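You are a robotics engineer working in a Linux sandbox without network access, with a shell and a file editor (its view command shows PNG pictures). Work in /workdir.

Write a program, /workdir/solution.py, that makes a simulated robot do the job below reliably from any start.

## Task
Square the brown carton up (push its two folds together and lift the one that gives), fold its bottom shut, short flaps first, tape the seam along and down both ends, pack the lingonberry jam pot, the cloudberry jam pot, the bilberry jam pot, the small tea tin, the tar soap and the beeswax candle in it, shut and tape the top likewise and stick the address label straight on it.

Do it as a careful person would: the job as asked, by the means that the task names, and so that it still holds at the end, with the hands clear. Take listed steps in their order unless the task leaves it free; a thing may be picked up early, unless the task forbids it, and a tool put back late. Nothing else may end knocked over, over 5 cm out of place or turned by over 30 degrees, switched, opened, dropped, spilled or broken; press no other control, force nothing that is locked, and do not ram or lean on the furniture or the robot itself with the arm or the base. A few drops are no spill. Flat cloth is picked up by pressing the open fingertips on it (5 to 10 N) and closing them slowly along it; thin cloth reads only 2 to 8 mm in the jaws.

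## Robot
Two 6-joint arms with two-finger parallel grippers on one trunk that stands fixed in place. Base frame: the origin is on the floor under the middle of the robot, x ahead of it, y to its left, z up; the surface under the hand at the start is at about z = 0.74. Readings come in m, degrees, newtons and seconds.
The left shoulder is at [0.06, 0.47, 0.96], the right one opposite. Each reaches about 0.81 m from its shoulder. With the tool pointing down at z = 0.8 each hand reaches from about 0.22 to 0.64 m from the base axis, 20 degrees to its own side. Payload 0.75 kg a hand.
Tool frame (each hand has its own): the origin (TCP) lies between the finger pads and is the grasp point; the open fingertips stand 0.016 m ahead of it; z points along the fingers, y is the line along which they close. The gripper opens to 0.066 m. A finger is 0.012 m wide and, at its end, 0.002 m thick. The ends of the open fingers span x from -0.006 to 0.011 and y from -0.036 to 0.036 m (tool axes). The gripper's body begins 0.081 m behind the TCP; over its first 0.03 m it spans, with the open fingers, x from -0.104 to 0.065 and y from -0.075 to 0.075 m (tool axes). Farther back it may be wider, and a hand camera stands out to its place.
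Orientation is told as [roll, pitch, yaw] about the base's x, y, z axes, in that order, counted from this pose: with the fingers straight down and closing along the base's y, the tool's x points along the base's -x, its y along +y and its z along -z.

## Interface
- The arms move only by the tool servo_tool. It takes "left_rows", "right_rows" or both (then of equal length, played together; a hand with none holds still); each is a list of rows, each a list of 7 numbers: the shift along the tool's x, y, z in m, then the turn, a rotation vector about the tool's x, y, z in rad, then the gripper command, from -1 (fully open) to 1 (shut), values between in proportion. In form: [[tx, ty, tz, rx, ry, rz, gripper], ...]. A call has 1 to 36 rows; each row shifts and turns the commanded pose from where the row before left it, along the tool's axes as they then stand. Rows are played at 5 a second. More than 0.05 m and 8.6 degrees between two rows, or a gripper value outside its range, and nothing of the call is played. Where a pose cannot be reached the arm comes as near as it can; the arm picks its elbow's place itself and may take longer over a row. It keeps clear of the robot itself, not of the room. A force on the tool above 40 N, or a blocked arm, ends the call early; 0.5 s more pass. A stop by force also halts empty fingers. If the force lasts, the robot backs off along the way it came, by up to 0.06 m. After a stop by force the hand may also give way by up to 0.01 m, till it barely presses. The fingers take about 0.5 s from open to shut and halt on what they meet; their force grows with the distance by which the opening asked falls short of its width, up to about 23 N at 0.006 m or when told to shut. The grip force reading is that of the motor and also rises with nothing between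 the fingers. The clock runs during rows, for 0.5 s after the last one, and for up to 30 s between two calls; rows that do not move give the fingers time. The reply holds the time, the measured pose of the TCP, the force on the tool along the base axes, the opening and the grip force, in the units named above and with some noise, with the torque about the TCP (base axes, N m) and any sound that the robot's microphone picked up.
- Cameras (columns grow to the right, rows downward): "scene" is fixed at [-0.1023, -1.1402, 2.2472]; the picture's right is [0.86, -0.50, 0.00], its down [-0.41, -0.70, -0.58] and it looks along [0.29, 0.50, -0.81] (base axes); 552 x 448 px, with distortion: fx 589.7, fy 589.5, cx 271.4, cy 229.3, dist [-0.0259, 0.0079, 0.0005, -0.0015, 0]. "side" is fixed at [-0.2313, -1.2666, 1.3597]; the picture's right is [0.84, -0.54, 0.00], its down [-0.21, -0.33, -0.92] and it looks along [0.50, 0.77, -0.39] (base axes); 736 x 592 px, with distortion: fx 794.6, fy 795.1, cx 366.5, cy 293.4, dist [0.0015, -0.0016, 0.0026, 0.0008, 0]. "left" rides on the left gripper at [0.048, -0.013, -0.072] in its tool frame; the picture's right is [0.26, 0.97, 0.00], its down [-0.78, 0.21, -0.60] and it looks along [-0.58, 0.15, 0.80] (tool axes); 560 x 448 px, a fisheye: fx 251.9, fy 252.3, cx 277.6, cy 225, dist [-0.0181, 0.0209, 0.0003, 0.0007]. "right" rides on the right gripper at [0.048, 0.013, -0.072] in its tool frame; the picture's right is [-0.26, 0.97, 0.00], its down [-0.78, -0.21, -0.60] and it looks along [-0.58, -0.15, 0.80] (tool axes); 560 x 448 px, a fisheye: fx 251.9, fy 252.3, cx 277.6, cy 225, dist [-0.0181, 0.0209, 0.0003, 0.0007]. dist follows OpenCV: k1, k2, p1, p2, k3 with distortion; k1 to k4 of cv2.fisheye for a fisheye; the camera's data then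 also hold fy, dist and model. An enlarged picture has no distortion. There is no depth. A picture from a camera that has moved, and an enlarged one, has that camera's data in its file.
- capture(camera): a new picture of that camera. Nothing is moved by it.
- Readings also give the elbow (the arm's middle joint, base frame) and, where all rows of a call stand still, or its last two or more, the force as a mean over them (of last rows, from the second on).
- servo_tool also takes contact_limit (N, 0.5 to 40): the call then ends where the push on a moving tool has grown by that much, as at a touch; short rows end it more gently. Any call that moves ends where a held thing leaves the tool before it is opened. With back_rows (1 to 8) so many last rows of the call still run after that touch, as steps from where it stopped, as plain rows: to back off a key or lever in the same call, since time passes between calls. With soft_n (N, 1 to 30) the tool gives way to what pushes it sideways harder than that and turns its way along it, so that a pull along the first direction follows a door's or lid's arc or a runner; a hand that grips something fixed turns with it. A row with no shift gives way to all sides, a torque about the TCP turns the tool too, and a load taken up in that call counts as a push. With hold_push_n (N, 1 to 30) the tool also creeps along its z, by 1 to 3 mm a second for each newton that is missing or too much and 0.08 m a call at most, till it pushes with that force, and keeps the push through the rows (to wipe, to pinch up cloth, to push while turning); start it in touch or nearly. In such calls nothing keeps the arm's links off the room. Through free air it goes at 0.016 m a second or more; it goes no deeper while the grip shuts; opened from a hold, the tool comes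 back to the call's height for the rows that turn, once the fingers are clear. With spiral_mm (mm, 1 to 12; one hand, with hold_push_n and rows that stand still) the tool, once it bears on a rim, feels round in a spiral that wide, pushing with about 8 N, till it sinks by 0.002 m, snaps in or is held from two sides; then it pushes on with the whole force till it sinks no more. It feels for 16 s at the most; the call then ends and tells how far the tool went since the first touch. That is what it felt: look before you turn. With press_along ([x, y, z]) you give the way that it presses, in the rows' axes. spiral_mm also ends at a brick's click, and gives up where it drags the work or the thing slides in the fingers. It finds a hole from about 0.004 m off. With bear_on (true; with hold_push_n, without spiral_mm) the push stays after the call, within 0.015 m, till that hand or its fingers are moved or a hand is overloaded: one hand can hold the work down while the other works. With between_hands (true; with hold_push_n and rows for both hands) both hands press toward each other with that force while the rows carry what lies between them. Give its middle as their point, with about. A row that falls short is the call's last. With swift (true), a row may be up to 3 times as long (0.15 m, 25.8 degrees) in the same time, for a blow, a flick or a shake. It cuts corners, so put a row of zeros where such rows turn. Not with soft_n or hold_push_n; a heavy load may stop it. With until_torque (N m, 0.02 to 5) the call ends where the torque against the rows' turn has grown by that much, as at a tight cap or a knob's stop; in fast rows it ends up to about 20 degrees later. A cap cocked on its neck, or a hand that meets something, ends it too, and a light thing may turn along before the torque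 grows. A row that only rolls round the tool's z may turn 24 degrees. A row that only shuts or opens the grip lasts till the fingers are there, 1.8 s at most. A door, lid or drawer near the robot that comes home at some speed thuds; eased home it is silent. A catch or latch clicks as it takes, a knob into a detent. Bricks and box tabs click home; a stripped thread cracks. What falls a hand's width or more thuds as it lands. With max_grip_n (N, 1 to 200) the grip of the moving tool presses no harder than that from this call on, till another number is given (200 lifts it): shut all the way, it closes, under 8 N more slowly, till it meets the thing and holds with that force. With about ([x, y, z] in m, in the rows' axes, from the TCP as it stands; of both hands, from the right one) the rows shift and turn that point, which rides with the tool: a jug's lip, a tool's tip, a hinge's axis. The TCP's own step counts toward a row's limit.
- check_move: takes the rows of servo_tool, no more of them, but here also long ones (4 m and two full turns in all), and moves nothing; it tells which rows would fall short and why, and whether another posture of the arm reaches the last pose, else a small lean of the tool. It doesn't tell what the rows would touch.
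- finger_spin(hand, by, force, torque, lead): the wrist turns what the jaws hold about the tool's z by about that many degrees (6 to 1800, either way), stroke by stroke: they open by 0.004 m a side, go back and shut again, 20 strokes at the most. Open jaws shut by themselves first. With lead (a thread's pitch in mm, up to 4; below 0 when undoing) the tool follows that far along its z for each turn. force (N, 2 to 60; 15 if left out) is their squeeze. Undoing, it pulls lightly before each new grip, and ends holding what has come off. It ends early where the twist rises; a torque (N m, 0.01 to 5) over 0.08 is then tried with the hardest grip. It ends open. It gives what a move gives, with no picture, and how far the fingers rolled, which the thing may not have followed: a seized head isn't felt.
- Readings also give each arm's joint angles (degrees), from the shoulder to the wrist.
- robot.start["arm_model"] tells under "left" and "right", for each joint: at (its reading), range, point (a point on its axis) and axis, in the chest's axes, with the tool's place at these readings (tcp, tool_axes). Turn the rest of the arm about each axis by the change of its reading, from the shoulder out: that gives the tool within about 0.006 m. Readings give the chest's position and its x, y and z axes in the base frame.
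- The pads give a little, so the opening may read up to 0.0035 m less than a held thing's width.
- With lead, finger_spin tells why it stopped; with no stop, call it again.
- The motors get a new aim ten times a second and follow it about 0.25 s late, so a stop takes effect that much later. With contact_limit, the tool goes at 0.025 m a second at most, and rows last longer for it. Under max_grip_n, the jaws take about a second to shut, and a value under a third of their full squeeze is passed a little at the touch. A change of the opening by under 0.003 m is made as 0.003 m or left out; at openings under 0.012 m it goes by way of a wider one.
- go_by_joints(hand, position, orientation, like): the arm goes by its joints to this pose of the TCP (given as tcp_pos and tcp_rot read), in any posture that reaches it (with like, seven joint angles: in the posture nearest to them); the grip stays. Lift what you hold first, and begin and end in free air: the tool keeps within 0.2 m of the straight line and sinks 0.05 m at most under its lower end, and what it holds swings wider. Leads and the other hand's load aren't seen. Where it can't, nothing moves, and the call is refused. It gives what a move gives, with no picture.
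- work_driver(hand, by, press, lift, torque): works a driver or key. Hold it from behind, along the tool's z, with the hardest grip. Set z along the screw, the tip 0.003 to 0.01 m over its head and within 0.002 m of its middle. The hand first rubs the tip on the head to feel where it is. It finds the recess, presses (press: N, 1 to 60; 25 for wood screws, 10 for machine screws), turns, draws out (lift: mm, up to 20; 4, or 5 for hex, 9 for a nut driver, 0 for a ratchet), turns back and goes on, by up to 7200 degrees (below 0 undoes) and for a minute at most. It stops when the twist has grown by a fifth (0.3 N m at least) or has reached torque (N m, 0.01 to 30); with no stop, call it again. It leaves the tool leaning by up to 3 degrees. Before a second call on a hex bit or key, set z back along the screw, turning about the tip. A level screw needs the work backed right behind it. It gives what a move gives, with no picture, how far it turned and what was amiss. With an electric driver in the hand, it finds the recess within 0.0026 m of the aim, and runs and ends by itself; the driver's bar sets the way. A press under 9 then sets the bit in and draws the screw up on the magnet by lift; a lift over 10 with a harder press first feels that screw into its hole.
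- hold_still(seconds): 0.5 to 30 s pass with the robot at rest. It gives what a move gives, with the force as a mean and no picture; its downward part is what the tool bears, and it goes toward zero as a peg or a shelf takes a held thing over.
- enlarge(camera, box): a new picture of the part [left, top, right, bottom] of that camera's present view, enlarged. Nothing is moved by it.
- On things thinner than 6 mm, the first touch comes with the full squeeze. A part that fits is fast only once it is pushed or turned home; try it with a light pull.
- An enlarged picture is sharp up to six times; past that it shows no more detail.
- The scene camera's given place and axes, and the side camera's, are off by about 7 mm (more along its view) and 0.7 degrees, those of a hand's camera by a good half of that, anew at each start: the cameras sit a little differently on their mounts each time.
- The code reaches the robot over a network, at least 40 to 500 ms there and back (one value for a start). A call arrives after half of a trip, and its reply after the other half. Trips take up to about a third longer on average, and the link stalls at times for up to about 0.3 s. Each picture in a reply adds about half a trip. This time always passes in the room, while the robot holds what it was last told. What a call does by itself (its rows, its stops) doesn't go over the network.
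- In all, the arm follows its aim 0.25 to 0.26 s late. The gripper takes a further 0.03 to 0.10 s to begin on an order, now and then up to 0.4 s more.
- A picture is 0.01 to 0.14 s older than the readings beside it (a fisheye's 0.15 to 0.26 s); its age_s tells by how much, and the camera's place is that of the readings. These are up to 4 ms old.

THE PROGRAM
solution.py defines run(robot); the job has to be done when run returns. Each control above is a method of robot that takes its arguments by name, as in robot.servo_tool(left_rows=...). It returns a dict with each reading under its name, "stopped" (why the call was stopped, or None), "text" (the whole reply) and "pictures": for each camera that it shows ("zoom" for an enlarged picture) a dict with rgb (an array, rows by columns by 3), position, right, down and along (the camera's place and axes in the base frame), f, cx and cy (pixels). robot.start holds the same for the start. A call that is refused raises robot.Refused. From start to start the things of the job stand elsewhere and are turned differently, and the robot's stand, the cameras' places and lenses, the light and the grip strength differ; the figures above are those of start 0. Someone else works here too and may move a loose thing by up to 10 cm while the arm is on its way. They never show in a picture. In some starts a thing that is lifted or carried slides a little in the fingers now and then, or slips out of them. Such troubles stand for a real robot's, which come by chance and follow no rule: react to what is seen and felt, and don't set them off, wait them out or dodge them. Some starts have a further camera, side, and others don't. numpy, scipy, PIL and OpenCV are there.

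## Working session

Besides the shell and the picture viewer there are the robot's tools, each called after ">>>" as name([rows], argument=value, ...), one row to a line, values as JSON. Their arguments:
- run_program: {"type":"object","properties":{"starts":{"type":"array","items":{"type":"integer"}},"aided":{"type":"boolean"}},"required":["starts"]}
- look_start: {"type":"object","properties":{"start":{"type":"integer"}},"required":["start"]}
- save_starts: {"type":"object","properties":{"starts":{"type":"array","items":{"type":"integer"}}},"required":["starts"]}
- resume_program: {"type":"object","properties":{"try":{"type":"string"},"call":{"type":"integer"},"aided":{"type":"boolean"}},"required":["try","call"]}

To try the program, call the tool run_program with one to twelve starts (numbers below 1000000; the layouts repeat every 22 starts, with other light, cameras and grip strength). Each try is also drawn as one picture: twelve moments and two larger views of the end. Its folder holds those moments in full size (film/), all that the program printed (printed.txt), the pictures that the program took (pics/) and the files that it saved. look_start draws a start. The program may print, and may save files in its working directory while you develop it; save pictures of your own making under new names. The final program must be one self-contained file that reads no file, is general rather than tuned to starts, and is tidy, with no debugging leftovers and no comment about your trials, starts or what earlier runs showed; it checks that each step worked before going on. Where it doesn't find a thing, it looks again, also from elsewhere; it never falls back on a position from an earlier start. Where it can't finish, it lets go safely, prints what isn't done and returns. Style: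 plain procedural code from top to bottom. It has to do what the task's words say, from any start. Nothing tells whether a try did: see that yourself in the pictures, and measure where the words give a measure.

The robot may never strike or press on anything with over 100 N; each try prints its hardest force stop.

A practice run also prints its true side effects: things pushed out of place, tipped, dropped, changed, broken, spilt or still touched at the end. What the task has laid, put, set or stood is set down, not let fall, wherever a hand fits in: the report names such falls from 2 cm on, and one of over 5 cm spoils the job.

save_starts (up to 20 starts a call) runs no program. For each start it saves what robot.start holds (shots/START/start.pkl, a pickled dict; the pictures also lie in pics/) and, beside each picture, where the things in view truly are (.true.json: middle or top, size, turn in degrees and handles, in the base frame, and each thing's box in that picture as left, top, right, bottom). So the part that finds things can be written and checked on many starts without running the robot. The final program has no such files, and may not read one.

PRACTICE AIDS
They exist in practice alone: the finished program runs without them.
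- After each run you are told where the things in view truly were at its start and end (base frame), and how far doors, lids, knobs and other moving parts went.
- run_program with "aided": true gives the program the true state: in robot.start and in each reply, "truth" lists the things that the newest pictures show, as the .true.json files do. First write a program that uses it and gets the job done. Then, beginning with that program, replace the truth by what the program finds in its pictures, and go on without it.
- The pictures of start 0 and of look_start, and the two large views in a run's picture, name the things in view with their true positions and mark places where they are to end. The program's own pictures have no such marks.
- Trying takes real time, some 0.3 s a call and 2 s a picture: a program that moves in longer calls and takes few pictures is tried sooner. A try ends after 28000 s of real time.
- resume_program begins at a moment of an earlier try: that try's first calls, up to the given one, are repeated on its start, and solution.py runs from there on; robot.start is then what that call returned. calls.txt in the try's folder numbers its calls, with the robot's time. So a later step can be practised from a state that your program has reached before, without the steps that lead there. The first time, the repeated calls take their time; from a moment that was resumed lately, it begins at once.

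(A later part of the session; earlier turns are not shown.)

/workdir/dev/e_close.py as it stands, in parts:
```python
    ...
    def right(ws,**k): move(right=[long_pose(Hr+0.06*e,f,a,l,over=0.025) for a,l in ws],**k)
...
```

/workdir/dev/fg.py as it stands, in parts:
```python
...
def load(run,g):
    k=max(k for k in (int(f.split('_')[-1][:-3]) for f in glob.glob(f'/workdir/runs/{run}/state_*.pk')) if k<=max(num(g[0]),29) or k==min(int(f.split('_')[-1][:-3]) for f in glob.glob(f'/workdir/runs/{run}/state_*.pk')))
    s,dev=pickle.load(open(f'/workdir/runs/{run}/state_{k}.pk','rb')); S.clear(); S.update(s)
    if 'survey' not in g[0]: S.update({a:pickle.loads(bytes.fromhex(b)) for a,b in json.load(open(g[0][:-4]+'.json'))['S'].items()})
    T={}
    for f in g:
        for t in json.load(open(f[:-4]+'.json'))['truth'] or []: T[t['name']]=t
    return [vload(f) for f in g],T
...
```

```bash
cd /workdir; cat /tmp/t13.out; python3 - <<'E'
import glob,json,os
out=[]
for f in sorted(glob.glob('/workdir/runs/*/p*right.json')):
    if 'tape' not in f and 'gun' not in f and 'None' not in f: continue
    try: p=json.load(open(f))
    except: continue
    g=p.get('now',{}).get('right_finger_gap')
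    if g and 0.015<g<0.03: out.append(f)
print(len(out),[o[14:] for o in out[-8:]])
E
ls runs | awk -F_ '{print $1}' | uniq | tr '\n' ' ' | cut -c1-400; ls runs/05[0-9]*/pics/*right.png 2>/dev/null | tail -5
```

```text
0 []
003 004 005 006 007 008 009 010 011 012 013 014 015 016 017 018 019 020 021 022 023 024 025 026 027 028 029 030 031 032 033 034 035 036 037 038 039 040 041 042 043 044 045 046 047 048 049 050 051 052 053 054 055 056 057 058 059 060 061 062 063 064 065 066 067 068 069 070 071 072 073 074 075 076 077 078 079 080 081 082 083 084 085 086 087 088 089 090 091 092 093 094 095 096 097 098 099 
runs/052_start11/pics/190_right.png
```

```bash
cd /workdir; cat /tmp/t13.out | tail -20; ls src; wc -l src/*; cat dev/ALL
```

```text
a_motion.py
b_see.py
b_zfind.py
c_goods.py
d_carton.py
e_tape.py
f_flip.py
g_label.py
z_run.py
   324 src/a_motion.py
   313 src/b_see.py
   339 src/b_zfind.py
   398 src/c_goods.py
   495 src/d_carton.py
   251 src/e_tape.py
    87 src/f_flip.py
   156 src/g_label.py
    41 src/z_run.py
  2404 total
survey;clear_work_area;square_up;stand_up;shut_flaps;tape_seam;turn_over;pack;shut_top;tape_seam;stick_label
```

```bash
cd /workdir; cat src/e_tape.py
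```

```text
# ---------------------------------------------------------------- taping

GUN_GRIP, GUN_ROLLER = vec(-0.054, -0.0175, -0.008), vec(0.1455, -0.0535, -0.031)  # in the gun's axes, from its middle
GUN_HEIGHT = 0.029
GUN_IN_HAND = pointing(0, 52, 180)  # the gun swivels in the fingers till its handle rests on the gripper


def gun_grasp(pitch, twist=0):
    middle, az = S['gun']
    return middle + GUN_HEIGHT * Z + turn(Z, az) @ GUN_GRIP, pointing(az + twist, pitch, 180)


def easiest_gun_path(pitch):
    """The way down to the gun's handle, turned as little as the wrist allows."""
    grips = [gun_grasp(pitch, twist) for twist in (0, -2, 2, -4, 4, -6, 6, -8, 8)]
    paths = [[in_reach('right', raised(grip, 0.16)), raised(grip, 0.08), grip] for grip in grips]
    return max(paths, key=lambda path: min(best_posture('right', path)[0], 1))


def holding_gun():
    return S['grip']['right'] == SHUT and 0.014 < gap('right') < 0.03


def take_gun():
    """Lift the gun by its handle. Should it slip out, it is taken anew and later put back where it lay first."""
    home = None
    for _ in range(6):
        path = easiest_gun_path(85)
        travel('right', (*path[0], OPEN), *path[1:])
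        if not still_there('right', 'gun'):
            continue
        home, grasp = home or S['gun'], easiest_gun_path(85)[2]
        go('right', raised(grasp, 0.05))
        trim('right')
        if go('right', grasp, speed=0.08):
            set_grip('right', SHUT, rest=5)
        if holding_gun() and go('right', in_reach('right', raised(grasp, 0.1)), speed=0.05, rest=0):
            go('right', in_reach('right', raised(grasp, 0.24), 0.565), speed=0.1)
        if holding_gun():
            S['gun'], S['gun in hand'] = home, True
            return
        go('right', (*in_reach('right', raised(grasp, 0.16)), OPEN), rest=5)
    raise GiveUp('the tape gun could not be taken')


def swing_gun(pose):
    """Carry the gun to a pose by turning the wrist's joints evenly, which keeps the gun hanging."""
    for _ in range(3):
        start, q0 = S['aim']['right'], joints('right')
        q1 = min(postures('right', *pose[:2])[1], key=lambda q: abs(q[4] - q0[4]))
        w0, w1 = (p - WRIST_TO_TCP * R[:, 2] for p, R, *_ in (start, pose))
        ways = []
        for s in np.linspace(0.1, 0.9, 9):
            w, q = w0 + s * (w1 - w0), q0 + s * (q1 - q0)
            R = pose_of('right', np.r_[postures('right', w - WRIST_TO_TCP * Z, STRAIGHT_DOWN)[1][0][:3], q[3:]])[1]
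            ways.append((w + WRIST_TO_TCP * R[:, 2], R))
        if go('right', *ways, pose, speed=0.15, rate=32):
            return
    raise GiveUp('the tape gun could not be carried')


def put_gun_back():
    path = easiest_gun_path(75)
    swing_gun(in_reach('right', raised(path[2], 0.22), 0.565))
    go('right', path[1], speed=0.08)
    trim('right', free=Z)
    go('right', raised(path[2], 0.01), speed=0.05)
    set_grip('right', OPEN)
    lift_off('right', 0.15)
    S['gun in hand'] = False


def roller_pose(along, across, up, lean):
    """The hand's pose that has the roller's middle at a place over the seam, with the gun leaning back by lean."""
    c, az = S['box']
    e, f = axes_of(az)
    x, y = sloping(e, lean - 90), sloping(e, lean)
    G = turn(e, S['cant']) @ np.c_[x, y, np.cross(x, y)]
    roller = c + along * e + across * f + (S['crease'] + 0.002 + up) * Z
    return roller + G @ (GUN_GRIP - GUN_ROLLER), G @ GUN_IN_HAND


def roller_place():
    """Where the readings put the roller: along the seam, left of it and over the lid."""
    (p, R), (c, az) = tool('right'), S['box']
    return (p + R @ GUN_IN_HAND.T @ (GUN_ROLLER - GUN_GRIP) - c - (S['crease'] + 0.002) * Z) @ turn(Z, az)


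def settle_gun(pose, times=2, speed=0.05):
    for _ in range(times):
        if go('right', pose, speed=speed, rate=20):
            trim('right')


def ripped():
    """How often tape was heard to come off the roll since the last asking."""
    count, S['heard'] = S['heard'].count('rip'), ''
    return count


def press_on_wall(side, left, up, lean, steps):
    """Push the roller against an end wall, left of the seam, and draw it to the right till the tape takes.

    The gun gives in the fingers, so the push goes on for some steps after the hand has begun to lag."""
    e, lags, touched = heading(S['box'][1]), [], 0
    settle_gun(roller_pose(side * (LONG + 0.036), left, up, lean))
    peek_roller()
    ripped()
    for along in side * np.arange(LONG + 0.024, LONG - 0.05, -0.005):
        stopped = not go('right', roller_pose(along, left, up, lean), speed=0.03)
        if ripped():
            return True
        lags.append(side * (tool('right')[0] - S['aim']['right'][0]) @ e)
        touched += bool(touched or lags[-1] > min(lags) + 0.0035)
        if stopped or touched > steps or (not touched and side * along < LONG - 0.022):
            break
        trim('right', free=e, gain=0.6)
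    peek_roller()
    for across in np.arange(left - 0.007, left - 0.07, -0.007) if touched and not stopped else ():
        stopped = not go('right', roller_pose(along, across, up, lean), speed=0.03)
        if ripped():
            return True
        if stopped:
            break
    peek_roller()
    go('right', roller_pose(side * (LONG + 0.036), roller_place()[1], up, lean), speed=0.05)
    return False


def tape_wall(side, left, lean):
    for farther, up, steps in ((0, -0.016, 5), (0.016, -0.01, 6), (0.016, -0.022, 6), (0.03, -0.014, 7), (0.03, -0.003, 7)):
        if not holding_gun():
            break
        taken = press_on_wall(side, left + farther, up + 0.004 * (side < 0), lean, steps)
        peek_roller()
        log('wall', side, taken, lean, farther)
        if taken:
            return
    raise GiveUp('the tape does not take on an end wall')


def find_seam(along, left, push):
    """Press the roller on the lid, left of the seam, and draw it to the right till the tape takes; then centre it.

    Pressed and drawn to the left, the gun would swivel in the fingers."""
    f = heading(S['box'][1] + 90)
    for _ in range(4):
        settle_gun(roller_pose(along, left, 0.03, 10), times=1)
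        ripped()
        press_down('right', push, 0 * Z, rest=10)
        peek_roller()
        sunk = min(roller_place()[2] - 0.008, -0.002)
        for step in range(8 if holding_gun() else 0):
            if ripped():
                log('   top found', step, (roller_place() * 1000).round())
                return press_down('right', push, -(0.008 if step else 0.004) * f)
            press_down('right', push, -0.005 * f)
            if roller_place()[2] < sunk:  # it has rolled over the box's end
                along *= 0.78
                break
        else:
            left += 0.02
        let_up('right', 0.03)
    raise GiveUp('the tape does not take on the seam')


def roll_along(to, push):
    """Roll over the lid with a steady push till the tape has taken at to. Where it doesn't, seek the seam anew."""
    e = heading(S['box'][1])
    for _ in range(5):
        press_down('right', push, 0 * Z, rest=6)
        along, left, level = roller_place()
        taken, up = along, level
        while along > taken - 0.032 and not (along < -0.085 and up < level - 0.007):
            press_down('right', push, -0.012 * e, speed=0.04)
            before, (along, across, up), count = along, roller_place(), ripped()
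            log('   top at', (roller_place() * 1000).round(), count)
            taken, left = (along, across) if count else (taken, left)
            if taken < to:
                return
            if along > before - 0.004:
                break
            trim('right', free=e, gain=0.4)
        if taken < to + 0.012:
            return
        peek_roller()
        let_up('right', 0.03)
        find_seam(max(taken - 0.023, -0.096), left + 0.016, push)
        if roller_place()[0] < to:
            return
    raise GiveUp('the tape does not take all along the seam')


def cut_tape():
    """Tip the gun forward on the near wall till its blade cuts, and draw it away."""
    wall, across, up = roller_place()
    for off in (0.007, 0.001, -0.005):
        go('right', *[roller_pose(wall - off - out, across, up - 0.012, lean) for lean, out in ((45, 0), (32, 0), (24, 0.002), (16, 0.001))],
           roller_pose(wall - 0.04, across, -0.03, 25), speed=0.04, rate=15)
        log('cut low', 'snap' in S['heard'])
        go('right', roller_pose(wall - 0.04, across, 0.07, 15), speed=0.06, rate=20)
        log('cut', 'snap' in S['heard'])
        if 'snap' in S['heard']:
            return
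        go('right', roller_pose(wall - 0.04, across, up - 0.012, 45), speed=0.06, rate=20)
    raise GiveUp('the tape is not cut')


def shows_tape(height):
    """Look whether there is tape over the box's middle at that height."""
    c, az = S['box']
    view = look_at('right', c + height / 2 * Z, az + 45, 60, 0.34)
    points = c + height * Z + grid(np.arange(-0.06, 0.061, 0.01), np.arange(-0.06, 0.061, 0.005)) @ axes_of(az)
    return pixels(in_sight(view, 'orange'), project(view, points)).mean() > 0.12


def tape_seam():
    """Tape up the far wall, along the seam and down the near wall, while the left hand keeps the flaps down."""
    height, f = S['crease'], heading(S['box'][1] + 90)
    take_gun()
    S['cant'] = 0
    swing_gun(roller_pose(0.06, -0.2, 0.08, 10))
    lean = next(a for a in range(8, 60) if postures('right', *roller_pose(LONG + 0.02, 0, -0.02, a))[0] < 0.563)
    go('right', roller_pose(LONG + 0.02, -0.04, 0.07, lean + 8))
    settle_gun(roller_pose(LONG + 0.036, 0.008, 0.04, lean + 6), times=1, speed=0.1)
    tape_wall(1, 0.008, lean)
    wall, across, _ = roller_place()
    log('wall at', wall - LONG, across)
    go('right', roller_pose(wall + 0.012, across, 0, 15), roller_pose(wall + 0.006, across, 0.034, 12), speed=0.04, rate=15)
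    find_seam(0.082, across + 0.004, 4)
    peek_roller()
    roll_along(0.028, 4)
    peek_roller()
    move_hold(height, -0.04, -0.052)
    roll_along(-0.086, 3)
    peek_roller()
    along, across, _ = roller_place()
    let_up('right', 0.045)
    move_hold(height, -0.015, 0.005)
    go('right', roller_pose(along - 0.03, across, 0.04, 10), speed=0.05)
    S['cant'] = -8  # keeps the wrist from straightening during the cut
    settle_gun(roller_pose(-LONG - 0.036, across + 0.012, 0.03, 61), times=1)
    tape_wall(-1, across + 0.012, 61)
    cut_tape()
    let_up('left', 0.08)
    shift('left', 0.05 * Z + 0.1 * f)
    go('right', roller_pose(-0.05, -0.2, 0.07, 10))
    put_gun_back()
    find_box(**ALL_SHUT)
    if max(S['flaps']['left'], S['flaps']['right']) < 65 or not shows_tape(height):
        raise GiveUp('the tape does not hold the flaps down')
```

```bash
cd /workdir; ps aux | grep t13 | head; cat dev/t13.py; ls -la /tmp/t13.out; cat src/a_motion.py
```

```text
agent     7406  0.0  0.0   4320  2612 ?        S    22:52   0:00 grep t13
exec(open('/workdir/dev/fg.py').read())
def log(*a): pass
def job(run):
    out=[]
    for g in sets(run)[:3]:
        views,T=load(run,g); before=dict(S['goods']) if 'survey' not in g[0] else {}
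        if run=='099_start80' and num(g[0])>100: continue
        if not before: S.pop('box',None)
        miss=read_goods(views,list(before or GOODS),before)
        err={k[:4]:round(1000*np.linalg.norm(vec(*T[k]['centre'][:2])-p[0][:2])) for k,p in S['goods'].items() if k in T}
        bad={k:v for k,v in err.items() if v>6}
        out.append(f"{run} {num(g[0])} miss {miss} bad {bad} toppled {S['toppled'] or ''} {[k for k in GOODS if k in T and T[k].get('tilt',0)>30 ] or ''}" if miss or bad or S['toppled'] else '.')
    return out
from multiprocessing import Pool
with Pool(2) as P: R=sum(P.map(job,[r for r in RUNS if r>'094'],1),[])
print(len(R)); print('\n'.join(r for r in R if r!='.'))
-rw-r--r-- 1 agent agent 0 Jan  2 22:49 /tmp/t13.out
"""Squares up a flat carton, seals its bottom, packs it, seals its top and labels it."""
import math

import cv2
import numpy as np
from scipy.linalg import block_diag
from scipy.optimize import linear_sum_assignment
from scipy.spatial.transform import Rotation

X, Y, Z = np.eye(3)
HANDS = ('left', 'right')
OPEN, SHUT = -1.0, 1.0
TABLE = 0.74
STRAIGHT_DOWN = np.diag([-1.0, 1.0, -1.0])
SHOULDER = {'left': np.array([0.06, 0.47, 0.96]), 'right': np.array([0.06, -0.47, 0.96])}
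UPPER_ARM, FOREARM, WRIST_TO_TCP = 0.3058, 0.3, 0.1997
JOINT_LOW = np.array([-175, -100, -5, -172, -100, -172])
JOINT_HIGH = np.array([175, 68, 160, 172, 122, 172])
JOINT_SIGN = {'left': np.array([-1, 1, 1, -1, 1, -1]), 'right': np.ones(6)}

S = {}  # the robot, its newest readings, what the hands were told and where things were seen


class GiveUp(Exception):
    """A step could not be done."""


# ---------------------------------------------------------------- geometry

def vec(*values):
    return np.array(values, float)


def unit(v):
    return v / np.linalg.norm(v)


def heading(az):
    return vec(math.cos(math.radians(az)), math.sin(math.radians(az)), 0)


def axes_of(az):
    return heading(az), heading(az + 90)


def sloping(direction, degrees):
    return math.cos(math.radians(degrees)) * direction + math.sin(math.radians(degrees)) * Z


def azimuth(v):
    return float(np.degrees(np.arctan2(v[1], v[0])))


def wrap(angle, period=360):
    return (angle + period / 2) % period - period / 2


def spin(rotvec):
    return cv2.Rodrigues(np.asarray(rotvec, float))[0]


def rotvec_of(R):
    return cv2.Rodrigues(R)[0].ravel()


def turn(axis, degrees):
    return spin(axis * math.radians(degrees))


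def pointing(az, pitch=90, roll=0):
    """Tool axes for fingers that point to az, pitch below level. Roll 0 has the hand's camera below them."""
    return turn(Z, az) @ turn(Y, pitch - 90) @ STRAIGHT_DOWN @ turn(Z, -roll)


def grip_for(gap):
    return float(np.clip(1 - gap / 0.033, OPEN, SHUT))


def raised(pose, by):
    return (pose[0] + by * Z, *pose[1:])


def between(a, b, steps):
    """The poses from a (left out) to b."""
    rv = rotvec_of(a[1].T @ b[1])
    return [(a[0] + (b[0] - a[0]) * k / steps, a[1] @ spin(rv * k / steps)) for k in range(1, steps + 1)]


def steps_for(a, b, length, degrees):
    angle = np.degrees(np.linalg.norm(rotvec_of(a[1].T @ b[1])))
    return max(1, int(np.ceil(max(np.linalg.norm(b[0] - a[0]) / length, angle / degrees) - 1e-6)))


# ---------------------------------------------------------------- the arms

def postures(hand, p, R):
    """The wrist's distance from the shoulder and the two sets of joint angles that reach a pose."""
    x, y, z = (p - WRIST_TO_TCP * R[:, 2] - SHOULDER[hand]).tolist()
    reach = math.sqrt(x * x + y * y + z * z)
    m = min(max(reach, 0.05), UPPER_ARM + FOREARM - 1e-4)
    waist, rise = math.atan2(y, x), math.atan2(z, math.hypot(x, y))
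    lift = rise + math.acos((UPPER_ARM ** 2 + m * m - FOREARM ** 2) / (2 * UPPER_ARM * m))
    slope = math.acos((FOREARM ** 2 + m * m - UPPER_ARM ** 2) / (2 * FOREARM * m)) - rise
    cw, sw, cs, ss = math.cos(waist), math.sin(waist), math.cos(slope), math.sin(slope)
    M = (np.array([[cw * cs, sw * cs, -ss], [-sw, cw, 0], [cw * ss, sw * ss, cs]]) @ R).tolist()
    bend, twist = math.atan2(math.hypot(M[1][2], M[2][2]), M[0][2]), math.atan2(M[1][2], -M[2][2])
    ct, st = math.cos(twist), math.sin(twist)
    roll = math.atan2(math.sin(bend) * M[0][1] + math.cos(bend) * (ct * M[2][1] - st * M[1][1]), ct * M[1][1] + st * M[2][1])
    waist, lift, slope, twist, bend, roll = map(math.degrees, (waist, lift, slope, twist, bend, roll))
    arm = [waist, 78.8 - lift, slope + 11.2 + lift]
    return reach, np.array([arm + [twist, bend, roll], arm + [wrap(twist + 180), -bend, wrap(roll + 180)]])


def pose_of(hand, q):
    """The tool's pose at these joint angles."""
    lift = 78.8 - q[1]
    slope = q[2] - 11.2 - lift
    wrist = SHOULDER[hand] + UPPER_ARM * sloping(heading(q[0]), lift) + FOREARM * sloping(heading(q[0]), -slope)
    R = turn(Z, q[0]) @ turn(Y, slope) @ turn(X, q[3]) @ turn(Y, q[4]) @ turn(X, q[5]) @ np.c_[-Z, Y, X]
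    return wrist + WRIST_TO_TCP * R[:, 2], R


def nearest_posture(hand, p, R, like):
    reach, options = postures(hand, p, R)
    changes = wrap(options - like)
    return reach, like + changes[np.abs(changes).sum(axis=1).argmin()]


def ease(reach, q):
    """How far a posture is from the joints' ends, full stretch and a straight wrist, in about degrees."""
    return min((0.6 - reach) * 500, np.minimum(q - JOINT_LOW, JOINT_HIGH - q).min(), abs(q[4]) - 9)


def in_reach(hand, pose, reach=0.585):
    """A pose, drawn toward the shoulder at its height as far as the arm's length asks."""
    x, y, z = pose[0] - WRIST_TO_TCP * pose[1][:, 2] - SHOULDER[hand]
    excess = max(0, 1 - math.sqrt(max(reach ** 2 - z * z, 0.01)) / math.hypot(x, y))
    return (pose[0] - excess * vec(x, y, 0), *pose[1:])


def ease_along(hand, q, ways):
    """The least ease on the path through ways, for an arm that starts in posture q."""
    least = 90.0
    for a, b in zip([ways[0]] + list(ways), ways):
        for p, R in between(a, b, steps_for(a, b, 0.04, 10)):
            reach, q = nearest_posture(hand, p, R, q)
            least = min(least, ease(reach, q))
    return least


def best_posture(hand, ways):
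    """The ease of a path and the posture to begin it in."""
    now = joints(hand)
    rated = [(ease_along(hand, q, ways), q) for q in postures(hand, *ways[0][:2])[1]]
    return max(rated, key=lambda r: min(r[0], 12) - 0.01 * np.abs(r[1] - now).max())


def call(name, **args):
    reply = getattr(S['robot'], name)(**args)
    if 'left_tcp_pos' in reply:
        S['now'] = reply
    S['heard'] += ' '.join(line for line in reply['text'].split('\n') if line.startswith('heard'))
    return reply


def joints(hand):
    return np.delete(np.array(S['now'][hand + '_joint angles'], float), 2) * JOINT_SIGN[hand]


def read_tool(hand):
    R = Rotation.from_euler('xyz', S['now'][hand + '_tcp_rot'], degrees=True).as_matrix()
    return np.array(S['now'][hand + '_tcp_pos'], float), R @ STRAIGHT_DOWN


def offset_pose(hand, pose, q, offsets):
    """Where a pose that rides on the hand gets to when the arm's joints and its foot are off by offsets."""
    (p0, R0), (p1, R1) = pose_of(hand, q), pose_of(hand, q + offsets[:6])
    return p1 + R1 @ R0.T @ (pose[0] - p0) + offsets[6:9], R1 @ R0.T @ pose[1]


def tool(hand):
    """The tool's true pose, as far as the pictures have shown how the readings err."""
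    return offset_pose(hand, read_tool(hand), joints(hand), S['offsets'][hand])


def as_read(hand, pose, q):
    """What the readings say when the tool truly is at a pose, in posture q."""
    return offset_pose(hand, pose, q, -S['offsets'][hand])


def gap(hand):
    return S['now'][hand + '_finger_gap']


def reset_aim(hand, aim, told):
    S['aim'][hand], S['told'][hand], S['bias'][hand] = aim, told, np.zeros(6)


def move(left=None, right=None, speed=0.15, rate=38, rest=1, **options):
    """Lead the hands through lists of (position, axes[, grip]). Tells whether they were not stopped."""
    ways = {h: w for h, w in zip(HANDS, (left, right)) if w}
    rows, q = {h: [] for h in ways}, {h: joints(h) for h in ways}
    for i in range(max(map(len, ways.values()))):
        goals = {}
        for h, w in ways.items():
            p, R, *grip = w[min(i, len(w) - 1)]
            for pose in between(S['aim'][h], (p, R), steps_for(S['aim'][h], (p, R), 0.04, 10)):
                q[h] = nearest_posture(h, *pose, q[h])[1]
            S['aim'][h] = (p, R)
            S['grip'][h] = grip[0] if grip else S['grip'][h]
            p, R = as_read(h, (p, R), q[h])
            goals[h] = (p + S['bias'][h][:3], spin(S['bias'][h][3:]) @ R)
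        steps = max(steps_for(S['told'][h], goals[h], speed / 5, rate / 5) for h in ways)
        for h in ways:
            for p, R in between(S['told'][h], goals[h], steps):
                p0, R0 = S['told'][h]
                rows[h].append([*map(float, R0.T @ (p - p0)), *map(float, rotvec_of(R0.T @ R)), S['grip'][h]])
                S['told'][h] = (p, R)
    for h in ways:
        rows[h] += [[0.0] * 6 + [S['grip'][h]]] * rest
    for i in range(0, max(map(len, rows.values())), 36):
        reply = call('servo_tool', **{h + '_rows': r[i:i + 36] for h, r in rows.items()}, **options)
        if reply['stopped'] or 'out of reach' in reply['text']:
            for h in ways:
                reset_aim(h, tool(h), read_tool(h))
            return False
    return True


def go(hand, *ways, **options):
    return move(**{hand: list(ways)}, **options)


def shift(hand, *offsets, **options):
    """Move the aim by offsets, each counted from where it is now."""
    p, R = S['aim'][hand]
    return go(hand, *[(p + d, R) for d in offsets], **options)


def set_grip(hand, grip, rest=4):
    return go(hand, (*S['aim'][hand], grip), rest=rest)


def press_down(hand, push, offset, **options):
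    """Move by an offset while the robot keeps a downward push. The aim follows as the tool creeps down."""
    p, R = S['aim'][hand]
    done = go(hand, (p + offset, R), hold_push_n=push, press_along=(R.T @ -Z).tolist(), **options)
    crept = tool(hand)[0][2] - S['aim'][hand][0][2]
    S['aim'][hand], S['told'][hand] = raised(S['aim'][hand], crept), raised(S['told'][hand], crept)
    return done


def let_up(hand, by=0.06):
    """Lift a hand that has pressed down. The robot aimed deeper than it was told, so the lag is taken anew."""
    if shift(hand, by * Z, speed=0.1):
        trim(hand, gain=1)


def trim(hand, free=None, gain=0.85):
    """The joints are soft: from now on, ask for as much more as the tool fell short, except along free."""
    (p, R), (q, Q) = S['aim'][hand], tool(hand)
    short = p - q
    if free is not None:
        short -= free * (short @ free)
    S['bias'][hand] = S['bias'][hand] + gain * np.r_[short, rotvec_of(R @ Q.T)]


def detour(hand, goal, q):
    """By how much to rise first and to come down last, so that a move by the joints clears what stands on the table."""
    blocks, now, rated = obstacles(), S['aim'][hand], []
    wanted = min(0.05, room_for(now, blocks) - 0.008, room_for(goal, blocks) - 0.008)
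    for up, down in ((0, 0), (0.06, 0), (0, 0.06), (0.06, 0.06), (0.12, 0), (0, 0.12), (0.12, 0.06), (0.06, 0.12), (0.12, 0.12), (0.2, 0.12), (0.12, 0.2)):
        ends = []
        for pose, like, by in ((now, joints(hand), up), (goal, q, down)):
            reach, options = postures(hand, *raised(pose, by)[:2])
            nearest = options[np.abs(options - like).sum(axis=1).argmin()]
            ends += [nearest] if by == 0 or ease(reach, nearest) > 0 else []
        if len(ends) == 2:
            room = min(room_for(pose_of(hand, ends[0] + s * (ends[1] - ends[0])), blocks) for s in np.linspace(0.05, 0.95, 15))
            rated.append((room, up, down))
            if room > wanted:
                break
    return max(rated)[1:]


def swing_to(hand, pose, q):
    """Go by the joints to a pose, in the posture nearest to q. Tells whether there was a way."""
    told = as_read(hand, pose, nearest_posture(hand, *pose, q)[1])
    rpy = Rotation.from_matrix(told[1] @ STRAIGHT_DOWN).as_euler('xyz', degrees=True)
    try:
        call('go_by_joints', hand=hand, position=told[0].tolist(), orientation=rpy.tolist(),
             like=np.insert(q * JOINT_SIGN[hand], 2, 0).tolist())
    except S['robot'].Refused:
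        return False
    reset_aim(hand, pose, told)
    return True


def travel(hand, *ways):
    """Go through free air to the first of ways, in the posture that suits all of them."""
    q = best_posture(hand, ways)[1]
    up, down = detour(hand, ways[0][:2], q) if 'goods' in S else (0, 0)
    if up:
        shift(hand, up * Z, rest=0)
    if len(ways[0]) > 2 and ways[0][2] != S['grip'][hand]:
        set_grip(hand, ways[0][2], rest=0)
    goal = raised(ways[0], down)[:2]
    if not swing_to(hand, goal, q):
        start, options = joints(hand), postures(hand, *goal)[1]
        end = options[np.abs(options - q).sum(axis=1).argmin()]
        for part in (start + s * (end - start) for s in (1 / 3, 2 / 3, 1)):
            part[4] = math.copysign(max(abs(part[4]), 8), part[4])
            if not swing_to(hand, pose_of(hand, part), part):
                raise GiveUp(f'the {hand} arm finds no way')
    if down:
        go(hand, ways[0])


def begin(robot):
    S.update(robot=robot, now=robot.start, heard='', aim={}, told={}, bias={}, grip={h: OPEN for h in HANDS},
             offsets={h: np.zeros(15) for h in HANDS}, doubt=first_doubt(), tone=dict.fromkeys(HANDS, TABLE_TONE),
             flaps=dict(ALL_OPEN))
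    for hand in HANDS:
        reset_aim(hand, tool(hand), read_tool(hand))
```

```bash
cd /workdir; cat src/c_goods.py
```

```text
# ---------------------------------------------------------------- handling the goods

GOODS = {  # height, width in the fingers and colour
    'lingonberry jam pot': (0.063, 0.048, 'red'), 'cloudberry jam pot': (0.063, 0.048, 'orange'),
    'bilberry jam pot': (0.063, 0.048, 'purple'), 'small tea tin': (0.068, 0.05, 'green'),
    'tar soap': (0.026, 0.044, 'card'), 'beeswax candle': (0.058, 0.042, 'yellow')}
SOAP = 'tar soap'
CANS = [name for name in GOODS if name != SOAP]


def hand_outline(opening):
    """Points on the hand, in the tool's axes."""
    points = []
    for z, x0, x1, y in ((0.016, -0.005, 0.009, 0.003), (-0.005, -0.011, 0.015, 0.012), (-0.026, -0.018, 0.022, 0.021),
                         (-0.047, -0.025, 0.028, 0.029)):
        points += [(x, s * (y + opening / 2), z) for x in (x0, x1) for s in (-1, 1)]
    points += [(x, y, z) for x in (-0.035, 0.027) for y in np.linspace(-0.075, 0.075, 5) for z in (-0.068, -0.1)]
    for x, z in ((0.065, -0.066), (0.065, -0.088), (-0.064, -0.113), (-0.102, -0.096), (-0.112, -0.13)):
        points += [(x, y, z) for y in (-0.023, 0.023)]
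    points += [(x, y, z) for x, y in ((0.032, 0), (-0.032, 0), (0, 0.032), (0, -0.032)) for z in (-0.13, -0.17, -0.21)]
    return np.array(points)


HAND_OUTLINE = {OPEN: hand_outline(0.066), SHUT: hand_outline(0)}


def block(centre, az, length, width, rounding, height):
    """An upright block: half its length and width, grown by rounding."""
    return vec(centre[0], centre[1], az, length, width, rounding, TABLE + height)


def lies(name):
    return name == SOAP or name in S['toppled']


def good_block(name):
    centre, az = S['goods'][name]
    height, width, _ = GOODS[name]
    if lies(name):
        return block(centre, az, 0.033, width / 2, 0, min(height, width))
    return block(centre, 0, 0, 0, width / 2, height)


def fixtures():
    """The gun, the label on its feeder, the robot's stand and the leaning sheet."""
    (gun, gun_az), (label, label_az), (sheet, sheet_az) = S['gun'], S['label'], S['sheet']
    blocks = [block(gun + 0.033 * heading(gun_az), 0, 0, 0, 0.056, 0.058), block(gun, gun_az, 0.155, 0.04, 0, 0.05),
              block(label + 0.026 * heading(label_az), label_az, 0.06, 0.06, 0, 0.076),
              block(label, label_az, 0.057, 0.038, 0, 0.076), block(vec(-0.13, 0), 0, 0.3, 0.7, 0, 0.093)]
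    return blocks + [block(sheet + (0.2 + 0.5 * h) * heading(sheet_az), sheet_az, 0.2, 0.22, 0, h + 0.04)
                     for h in np.arange(0, 0.3, 0.04)]


def box_block(c, az):
    return block(c, az, LONG + 0.005, SHORT + 0.005, 0, S['crease'] + FLAP)


def obstacles(but=None):
    """All that stands on the table; the carton comes last."""
    blocks = fixtures() + [good_block(name) for name in S['goods'] if name != but]
    if 'box' in S:
        return blocks + [box_block(*S['box'])]
    (O, az), angle = S['carton'], math.radians(S['wall angle'])
    return blocks + [block(O + 0.075 * math.cos(angle) * heading(az), az, 0.107 + 0.075 * abs(math.cos(angle)), 0.123, 0, 0.009 + 0.15 * math.sin(angle))]


def clearance(points, blocks):
    """How far each point is from the nearest block."""
    B = np.array(blocks)
    d = points[:, None, :2] - B[:, :2]
    cos, sin = np.cos(np.radians(B[:, 2])), np.sin(np.radians(B[:, 2]))
    u, v = np.abs(d[..., 0] * cos + d[..., 1] * sin) - B[:, 3], np.abs(d[..., 1] * cos - d[..., 0] * sin) - B[:, 4]
    flat = np.hypot(np.maximum(u, 0), np.maximum(v, 0)) + np.minimum(np.maximum(u, v), 0) - B[:, 5]
    return np.maximum(flat, points[:, None, 2] - B[:, 6]).min(axis=1)


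def room_for(pose, blocks):
    return clearance(HAND_OUTLINE[SHUT if SHUT in pose[2:] else OPEN] @ pose[1].T + pose[0], blocks).min()


def grasps(hand, name, centre, az, tilt, hold, slack=0):
    """The ways to grip a good at a place and at the height hold, best first.

    On one that lies, the jaws may be askew by slack, and then lean sideways a little."""
    blocks, found = obstacles(but=name), []
    turns = [(a, 0, 0) for a in range(-180, 180, 15)]
    if lies(name) and az is not None:
        turns = [(az + half + askew, askew, lean) for half in (0, 180) for askew in range(-slack, slack + 1, 8)
                 for lean in ((0, -11, 11) if slack else (0,))]
    for a, askew, lean in turns:
        pose = (centre + (hold + 0.0003 * abs(lean)) * Z, pointing(a, 90 - tilt) @ turn(X, lean))
        easy = min(max(ease(reach, q) for q in qs) for reach, qs in (postures(hand, *raised(pose, h)) for h in (0, 0.07)))
        room = room_for(pose, blocks) if easy > 2 else 0
        if room > 0.007:
            found.append((min(room, 0.035) + 0.0005 * (min(easy, 25) - abs(askew) - 3 * abs(lean)), pose))
    return sorted(found, key=lambda g: -g[0])


def carry_path(name, first, last):
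    """The lowest clear way from one grasp to another."""
    blocks = obstacles(but=name)
    for height in (0.04, 0.07, 0.095, 0.125, 0.23):
        path = [raised(first, height), *between(raised(first, height), raised(last, height), 24)]
        feet = np.array([p * vec(1, 1, 0) + (TABLE + height - 0.005) * Z for p, R in path[1:-1]])
        if clearance(feet, blocks).min() > 0.045 and min(room_for(pose, blocks) for pose in path[3:-3]) > 0.02:
            break
    return [first, path[0], path[12], path[-1], last]


def plan_shift(name, spots, usable=lambda centre, az: True):
    """A hand and a path that take a good to the first of the spots that will do."""
    centre, az = S['goods'][name]
    hold = 0.023 if name == SOAP else 0.031 if lies(name) else GOODS[name][0] - 0.012
    holds = {tilt: hold - tilt / 9000 for tilt in (0, 15, 30, 45, 60)}
    picks = {(h, t): grasps(h, name, centre, az, t, holds[t], 24 if name == SOAP else 8)[:4] for t in holds for h in HANDS}
    for spot in spots:
        plans = []
        for (hand, tilt), options in picks.items():
            puts = grasps(hand, name, spot, None, tilt, holds[tilt]) if options else []
            plans += [(min(a[0], b[0]) + 0.2 * max(a[0], b[0]) - 0.0003 * tilt - 0.001 * steps_for(a[1], b[1], 1, 20), hand, a[1], b[1])
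                      for a in options for b in puts]
        for _, hand, first, last in sorted(plans, key=lambda plan: -plan[0])[:25]:
            if usable(spot, azimuth(last[1][:, 1]) - 90):
                path = carry_path(name, first, last)
                if best_posture(hand, [hover(first), first, *(raised(pose, 0.025) for pose in path[1:-1]), last, hover(last)])[0] > 1:
                    return hand, path
    return None


def hover(grasp, distance=0.17):
    """The pose from which the hand comes down to a grasp."""
    p, R = grasp[:2]
    return p + distance * unit(Z - R[:, 2]), R, OPEN


def park(hand):
    """Take a hand out of the other one's way."""
    pose = (SHOULDER[hand] + vec(0.3, -0.15 if hand == 'left' else 0.0, 0.1), STRAIGHT_DOWN, OPEN)
    if np.linalg.norm(tool(hand)[0] - pose[0]) > 0.03:
        travel(hand, pose)


def holding(hand, name):
    return 0.02 < gap(hand) < GOODS[name][1] + 0.007


def back_off(hand, name, pose):
    """Open the hand, draw it back from a grasp and see where the good stands."""
    set_grip(hand, OPEN, rest=4)
    go(hand, hover(pose, 0.09))
    seen = find_good(hand, name)
    go(hand, hover(pose))
    if not seen:
        find_goods()


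def pick_up(hand, name, path):
    """Look at a good from close by and grip it. Gives the pose in which it is held, if it is."""
    park('left' if hand == 'right' else 'right')
    (before, before_az), (p, R) = S['goods'][name], path[0]
    travel(hand, hover(path[0]), *path)
    go(hand, hover(path[0], 0.09))
    if not find_good(hand, name):
        go(hand, hover(path[0]))
        find_goods()
        return None
    centre, az = S['goods'][name]
    pose = (p + centre - before, turn(Z, wrap(az - before_az, 180) * lies(name)) @ R)
    go(hand, hover(pose, 0.04))
    trim(hand)
    if go(hand, pose, speed=0.08) and tool(hand)[0][2] < pose[0][2] + 0.009:
        set_grip(hand, SHUT, rest=5)
        if holding(hand, name):
            return pose
    back_off(hand, name, pose)
    return None


def carry(hand, name, grasp, path):
    """Carry a gripped good along a path. Tells whether it got there; if not, it is on the table again."""
    S['bias'][hand][2] += 0.012  # a rising hand falls well short
    if go(hand, path[0], speed=0.1) and holding(hand, name):
        trim(hand, gain=0.4)
        if go(hand, *path[1:], speed=0.14) and holding(hand, name):
            return True
    if holding(hand, name):
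        shift(hand, 0.03 * Z)
        go(hand, raised(grasp, tool(hand)[0][2] - grasp[0][2]), raised(grasp, 0.02), speed=0.1)
        trim(hand)
        go(hand, grasp, speed=0.05)
    else:
        set_grip(hand, OPEN, rest=8)
        go(hand, raised(S['aim'][hand], 0.04), raised(hover(grasp, 0.09), max(0, tool(hand)[0][2] - grasp[0][2] - 0.04)))
    back_off(hand, name, grasp)
    return False


def shift_good(name, plan):
    """Try to set a good down at another spot on the table."""
    hand, path = plan
    grasp, put = pick_up(hand, name, path), path[-1]
    if grasp and carry(hand, name, grasp, [*path[1:-1], raised(put, 0.02)]):
        trim(hand)
        go(hand, put, speed=0.05)
        S['goods'][name] = (put[0] * vec(1, 1, 0) + TABLE * Z, azimuth(put[1][:, 1]) - 90)
        back_off(hand, name, put)


def plan_nudge(name):
    """A hand and a path that push a good into the open, and where it gets to. A fallen can is pushed along itself."""
    (centre, az), blocks, plans = S['goods'][name], obstacles(but=name), []
    ways = az + (vec(0, 180) if name in S['toppled'] else np.arange(0, 360, 90 if name == SOAP else 30))
    for way, length in grid(ways, (0.05, 0.08, 0.11)):
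        track = centre + np.outer(np.linspace(0, length, 9), heading(way))
        room = clearance(track, blocks)
        if room.min() < min(0.026, room[0]) - 0.004 or room[-1] < room[0] + 0.015 or table_margin(track[-1:])[0] < 0.06:
            continue
        half = 0.04 if lies(name) and abs(wrap(way - az, 180)) < 45 else 0.03
        steps = ((-0.02, 0.14), (-0.02, 0.012), (length / 3, 0.012), (length / 1.5, 0.012), (length, 0.012), (length - 0.02, 0.03))
        for R in (pointing(*turned) for turned in grid(range(0, 360, 20), (85, 70, 55, 42))):
            path = [tip_at(centre + (s - half) * heading(way) + up * Z, R, SHUT) for s, up in steps]
            low_touch = R[:, 2] @ heading(way) > (0 if lies(name) else 0.45)  # a can that is pushed high up falls over
            free = min(room_for(pose, blocks) for pose in path) if low_touch else 0
            plans += [(min(room[-1], 0.09) + 2 * min(free, 0.025) - 0.2 * length, hand, path, track[-1])
                      for hand in HANDS if free > 0.008 and best_posture(hand, path)[0] > 1]
    return max(plans, key=lambda plan: plan[0])[1:] if plans else None


def nudge(name):
    """Try to push a good that the fingers cannot get round to where they can. Tells whether there was a way."""
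    plan = plan_nudge(name)
    log('nudge', name, plan and plan[2])
    if plan:
        hand, path, goal = plan
        park('left' if hand == 'right' else 'right')
        travel(hand, *path)
        go(hand, raised(path[1], 0.07))
        trim(hand)
        if go(hand, path[1], speed=0.06):
            go(hand, *path[2:], speed=0.04)
            S['goods'][name] = (goal, S['goods'][name][1])
        lift_off(hand, 0.11)
        find_goods()
    return bool(plan)


def table_margin(spots):
    return np.minimum(spots[:, :2] - S['table'], S['table'] + TABLE_SIZE - spots[:, :2]).min(axis=1)


def free_spots(name, keep_out=()):
    """The places on the table where a good could stand with room for the fingers."""
    spots = table_spots(0.04)
    spots = spots[clearance(spots, obstacles(but=name)) > 0.052]
    return spots[clearance(spots, keep_out) > 0.028] if len(keep_out) else spots


def work_area():
    """What the hands and the carton sweep over till the box is packed."""
    (O, az), (P, pop_az), (W, box_az) = S['carton'], S['pop place'], S['box place']
    start, goal, askew = O + 0.075 * heading(az), P + 0.075 * heading(pop_az), wrap(az - pop_az)
    margin = np.interp(abs(askew), [7, 30], [0.01, 0.04])
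    zones = [block(start + s * (goal - start), az, 0.19, 0.13, 0, 1) for s in np.linspace(0.2, 1, 5)]
    zones += [block(goal, pop_az + s * askew, 0.18, 0.123, margin, 1) for s in np.linspace(0, 1, 6)]
    zones += [block(start, 0, 0, 0, 0.24, 1)] * (abs(askew) > 40)
    zones += [block(gun_grasp(90)[0] - 0.01 * heading(S['gun'][1]), S['gun'][1], 0.03, 0.06, 0.012, 1)]
    return zones + [block(P + 0.055 * heading(pop_az), pop_az, 0.325, 0.1, 0, 1),
                    block(P - 0.2 * heading(pop_az + 90), pop_az, 0.1, 0.2, 0, 1),
                    block(W - 0.035 * heading(box_az + 90), box_az, 0.105, 0.355, 0, 1),
                    block(W - 0.07 * heading(box_az + 90), box_az, LONG + 0.05, SHORT + 0.12, 0, 1)]


def goods_in(zones):
    names = [name for name, (centre, _) in S['goods'].items() if clearance(centre[None], zones)[0] < 0.018]
    return sorted(names, key=lambda name: -S['goods'][name][0][1])


def plan_parking(name, zones):
    """A way to set a good down outside of zones: near by, with room round it and in the right arm's reach."""
    spots = free_spots(name, zones + [block(obstacles()[-1][:2], S['carton'][1], 0.182, 0.123, 0.07, 1)])
    room = np.minimum(clearance(spots, obstacles(but=name)), 0.08)
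    left, right = (np.linalg.norm((spots - SHOULDER[hand])[:, :2], axis=1) for hand in HANDS)
    far = 0.3 * (right > 0.58) + 2 * np.maximum(np.minimum(left, right) - 0.58, 0)
    order = np.argsort(0.4 * np.linalg.norm(spots - S['goods'][name][0], axis=1) - 4 * room - 3 * np.minimum(table_margin(spots), 0.09) + far)
    return plan_shift(name, spots[np.r_[order[:9:3], order[20::70]]])


def clear_work_area():
    """Move the goods out of the carton's way, and also those that the box would later stand in front of."""
    zones = work_area() + [block(S['packing place'][0] + vec(0.24, 0.085, 0), 0, 0.14, 0.18, 0, 1)]
    for _ in range(20):
        for name in goods_in(zones):
            plan = plan_parking(name, zones)
            if plan:
                shift_good(name, plan)
                break
        else:
            if not any(nudge(name) for name in goods_in(work_area())):
                break
    if goods_in(work_area()):
        raise GiveUp('the goods could not be moved out of the way')


# ---------------------------------------------------------------- packing

SLOTS = dict(zip(GOODS, ((1, -1), (-1, -1), (1, 1), (-1, 1), (0, 1), (0, -1))))  # along and across the box


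def plan_packing(name, centre, az, least_ease):
    """The right hand's path that takes a good into its slot. The hand rolls to reach into the corners."""
    c, box_az = S['box']
    e, f = axes_of(box_az)
    along, across = SLOTS[name]
    tilt, hold = (28, 0.03) if lies(name) else (12, GOODS[name][0] - 0.003)  # the lean lifts the hand's camera over the flaps
    level = pointing(box_az + 90 * across, 90 - tilt)
    R = turn(f, -20 * along) @ level
    slot = c + 0.048 * along * e + 0.034 * across * f + (0.022 + 0.94 * hold if along else 0.013 + hold) * Z
    entry = slot * vec(1, 1, 0) - 0.008 * across * f - 0.008 * along * e + (TABLE + LOW + FLAP + 0.025 + hold) * Z
    for _, first in grasps('right', name, centre, az, tilt, hold)[:8]:
        top = hover(first, (entry[2] - first[0][2]) * 0.98)[:2]
        a0 = azimuth(first[1][:, 1]) - 90
        for swing in sorted(wrap(box_az + 90 * across - a0) + vec(0, -360, 360), key=abs)[:2]:
            way = [(top[0] + s * (entry - top[0]), pointing(a0 + s * swing, 90 - tilt)) for s in (0.25, 0.5, 0.75, 1)]
            path = [first, raised(first, 0.03), top, *way, (entry, R), (entry * vec(1, 1, 0) + (slot[2] + 0.03) * Z, R), (slot, R)]
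            if best_posture('right', [first, *(raised(pose, 0.02) for pose in path[1:-2]), *path[-2:]])[0] > least_ease:
                return path
    return None


def lower_into_box(name, entry, above, slot):
    """Set the held good down in its slot, or a little beside it where something is in the way."""
    for aside in np.outer((0, -0.012, 0.012, 0), heading(S['box'][1])) * (SLOTS[name][0] or 1):
        trim('right', free=Z)
        go('right', (above[0] + aside, above[1]), speed=0.1)
        if tool('right')[0][2] < above[0][2] + 0.03:
            trim('right')
            go('right', (slot[0] + aside, slot[1]), speed=0.05)
        if tool('right')[0][2] < slot[0][2] + 0.02:
            return
        log('   blocked in the box', name)
        go('right', raised(S['aim']['right'], 0.04), entry, speed=0.1)
    go('right', slot, speed=0.04, contact_limit=20)


def pack_good(name, path):
    grasp = pick_up('right', name, path)
    if grasp and carry('right', name, grasp, [raised(grasp, 0.03), *path[2:-2]]):
        lower_into_box(name, *path[-3:])
        set_grip('right', grip_for(GOODS[name][1] + 0.01), rest=3)
        peek(LOW)
        go('right', raised(S['aim']['right'], 0.03), raised(path[-3], 0.02), speed=0.1)
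        del S['goods'][name]
        find_box(['right'])


def pack():
    bring_box(*S['packing place'])
    for name in GOODS:
        leaning = [flap for flap in FLAPS if S['flaps'][flap] > 14]
        if leaning:
            splay_flaps(leaning)
            find_box(**ALL_OPEN)
        for least_ease in (7, 7, 4, 4, 1, 1, 1, 1, -3, -3):
            if name not in S['goods']:
                break
            path = plan_packing(name, *S['goods'][name], least_ease)
            if path:
                pack_good(name, path)
                continue
            spots = free_spots(name, [block(*S['box'], LONG + 0.05, SHORT + 0.08, 0, 1)])
            x = max(0.36, S['table'][0] + 0.09)
            handy = sorted((vec(x, -0.01), vec(x, -0.75)), key=lambda place: abs(place[1] - S['goods'][name][0][1]))
            spots = spots[np.concatenate([np.argsort(np.linalg.norm(spots[:, :2] - place, axis=1))[:360:15] for place in handy])]
            plan = plan_shift(name, spots, lambda centre, az: plan_packing(name, centre, az, least_ease + 1) is not None)
            if plan:
                shift_good(name, plan)
            elif least_ease == 1:
                nudge(name)
        if name in S['goods']:
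            raise GiveUp(f'the {name} is not packed')


def choose_places():
    """Where the carton is popped open and where the box stands: in both arms' reach and clear of what must stay."""
    edge, gun_y = S['table'][0], S['gun'][0][1]
    fixed, y = fixtures(), max(-0.18, gun_y + 0.38)
    far_edge = np.array([(0.123, s, TABLE) for s in np.arange(-0.27, 0.23, 0.02)])
    for x in np.arange(np.clip(S['carton'][0][0], edge + 0.12, max(0.4, edge + 0.12)), 0.305, -0.005):
        if clearance(far_edge + vec(x, y, 0), fixed).min() > 0.025:
            break
    S['pop place'] = (vec(x, y, TABLE), -87.0)
    for x in np.arange(max(0.37, edge + 0.112), edge + 0.11, -0.01):
        if clearance(vec(x + 0.14, -0.125, TABLE)[None], fixed)[0] > 0.05:
            break
    S['box place'] = (vec(x, -0.115 + 0.5 * max(0, x - 0.38), TABLE), -5.0)
    S['packing place'] = (vec(max(0.37, x), -0.25, TABLE), -2.0)
    x = min(x, max(0.362, edge + 0.075))  # the left arm must reach lower for the top; the full box may overhang a little
    S['top place'] = (vec(x, -0.115 + 0.5 * max(0, x - 0.34), TABLE), -5.0)
```

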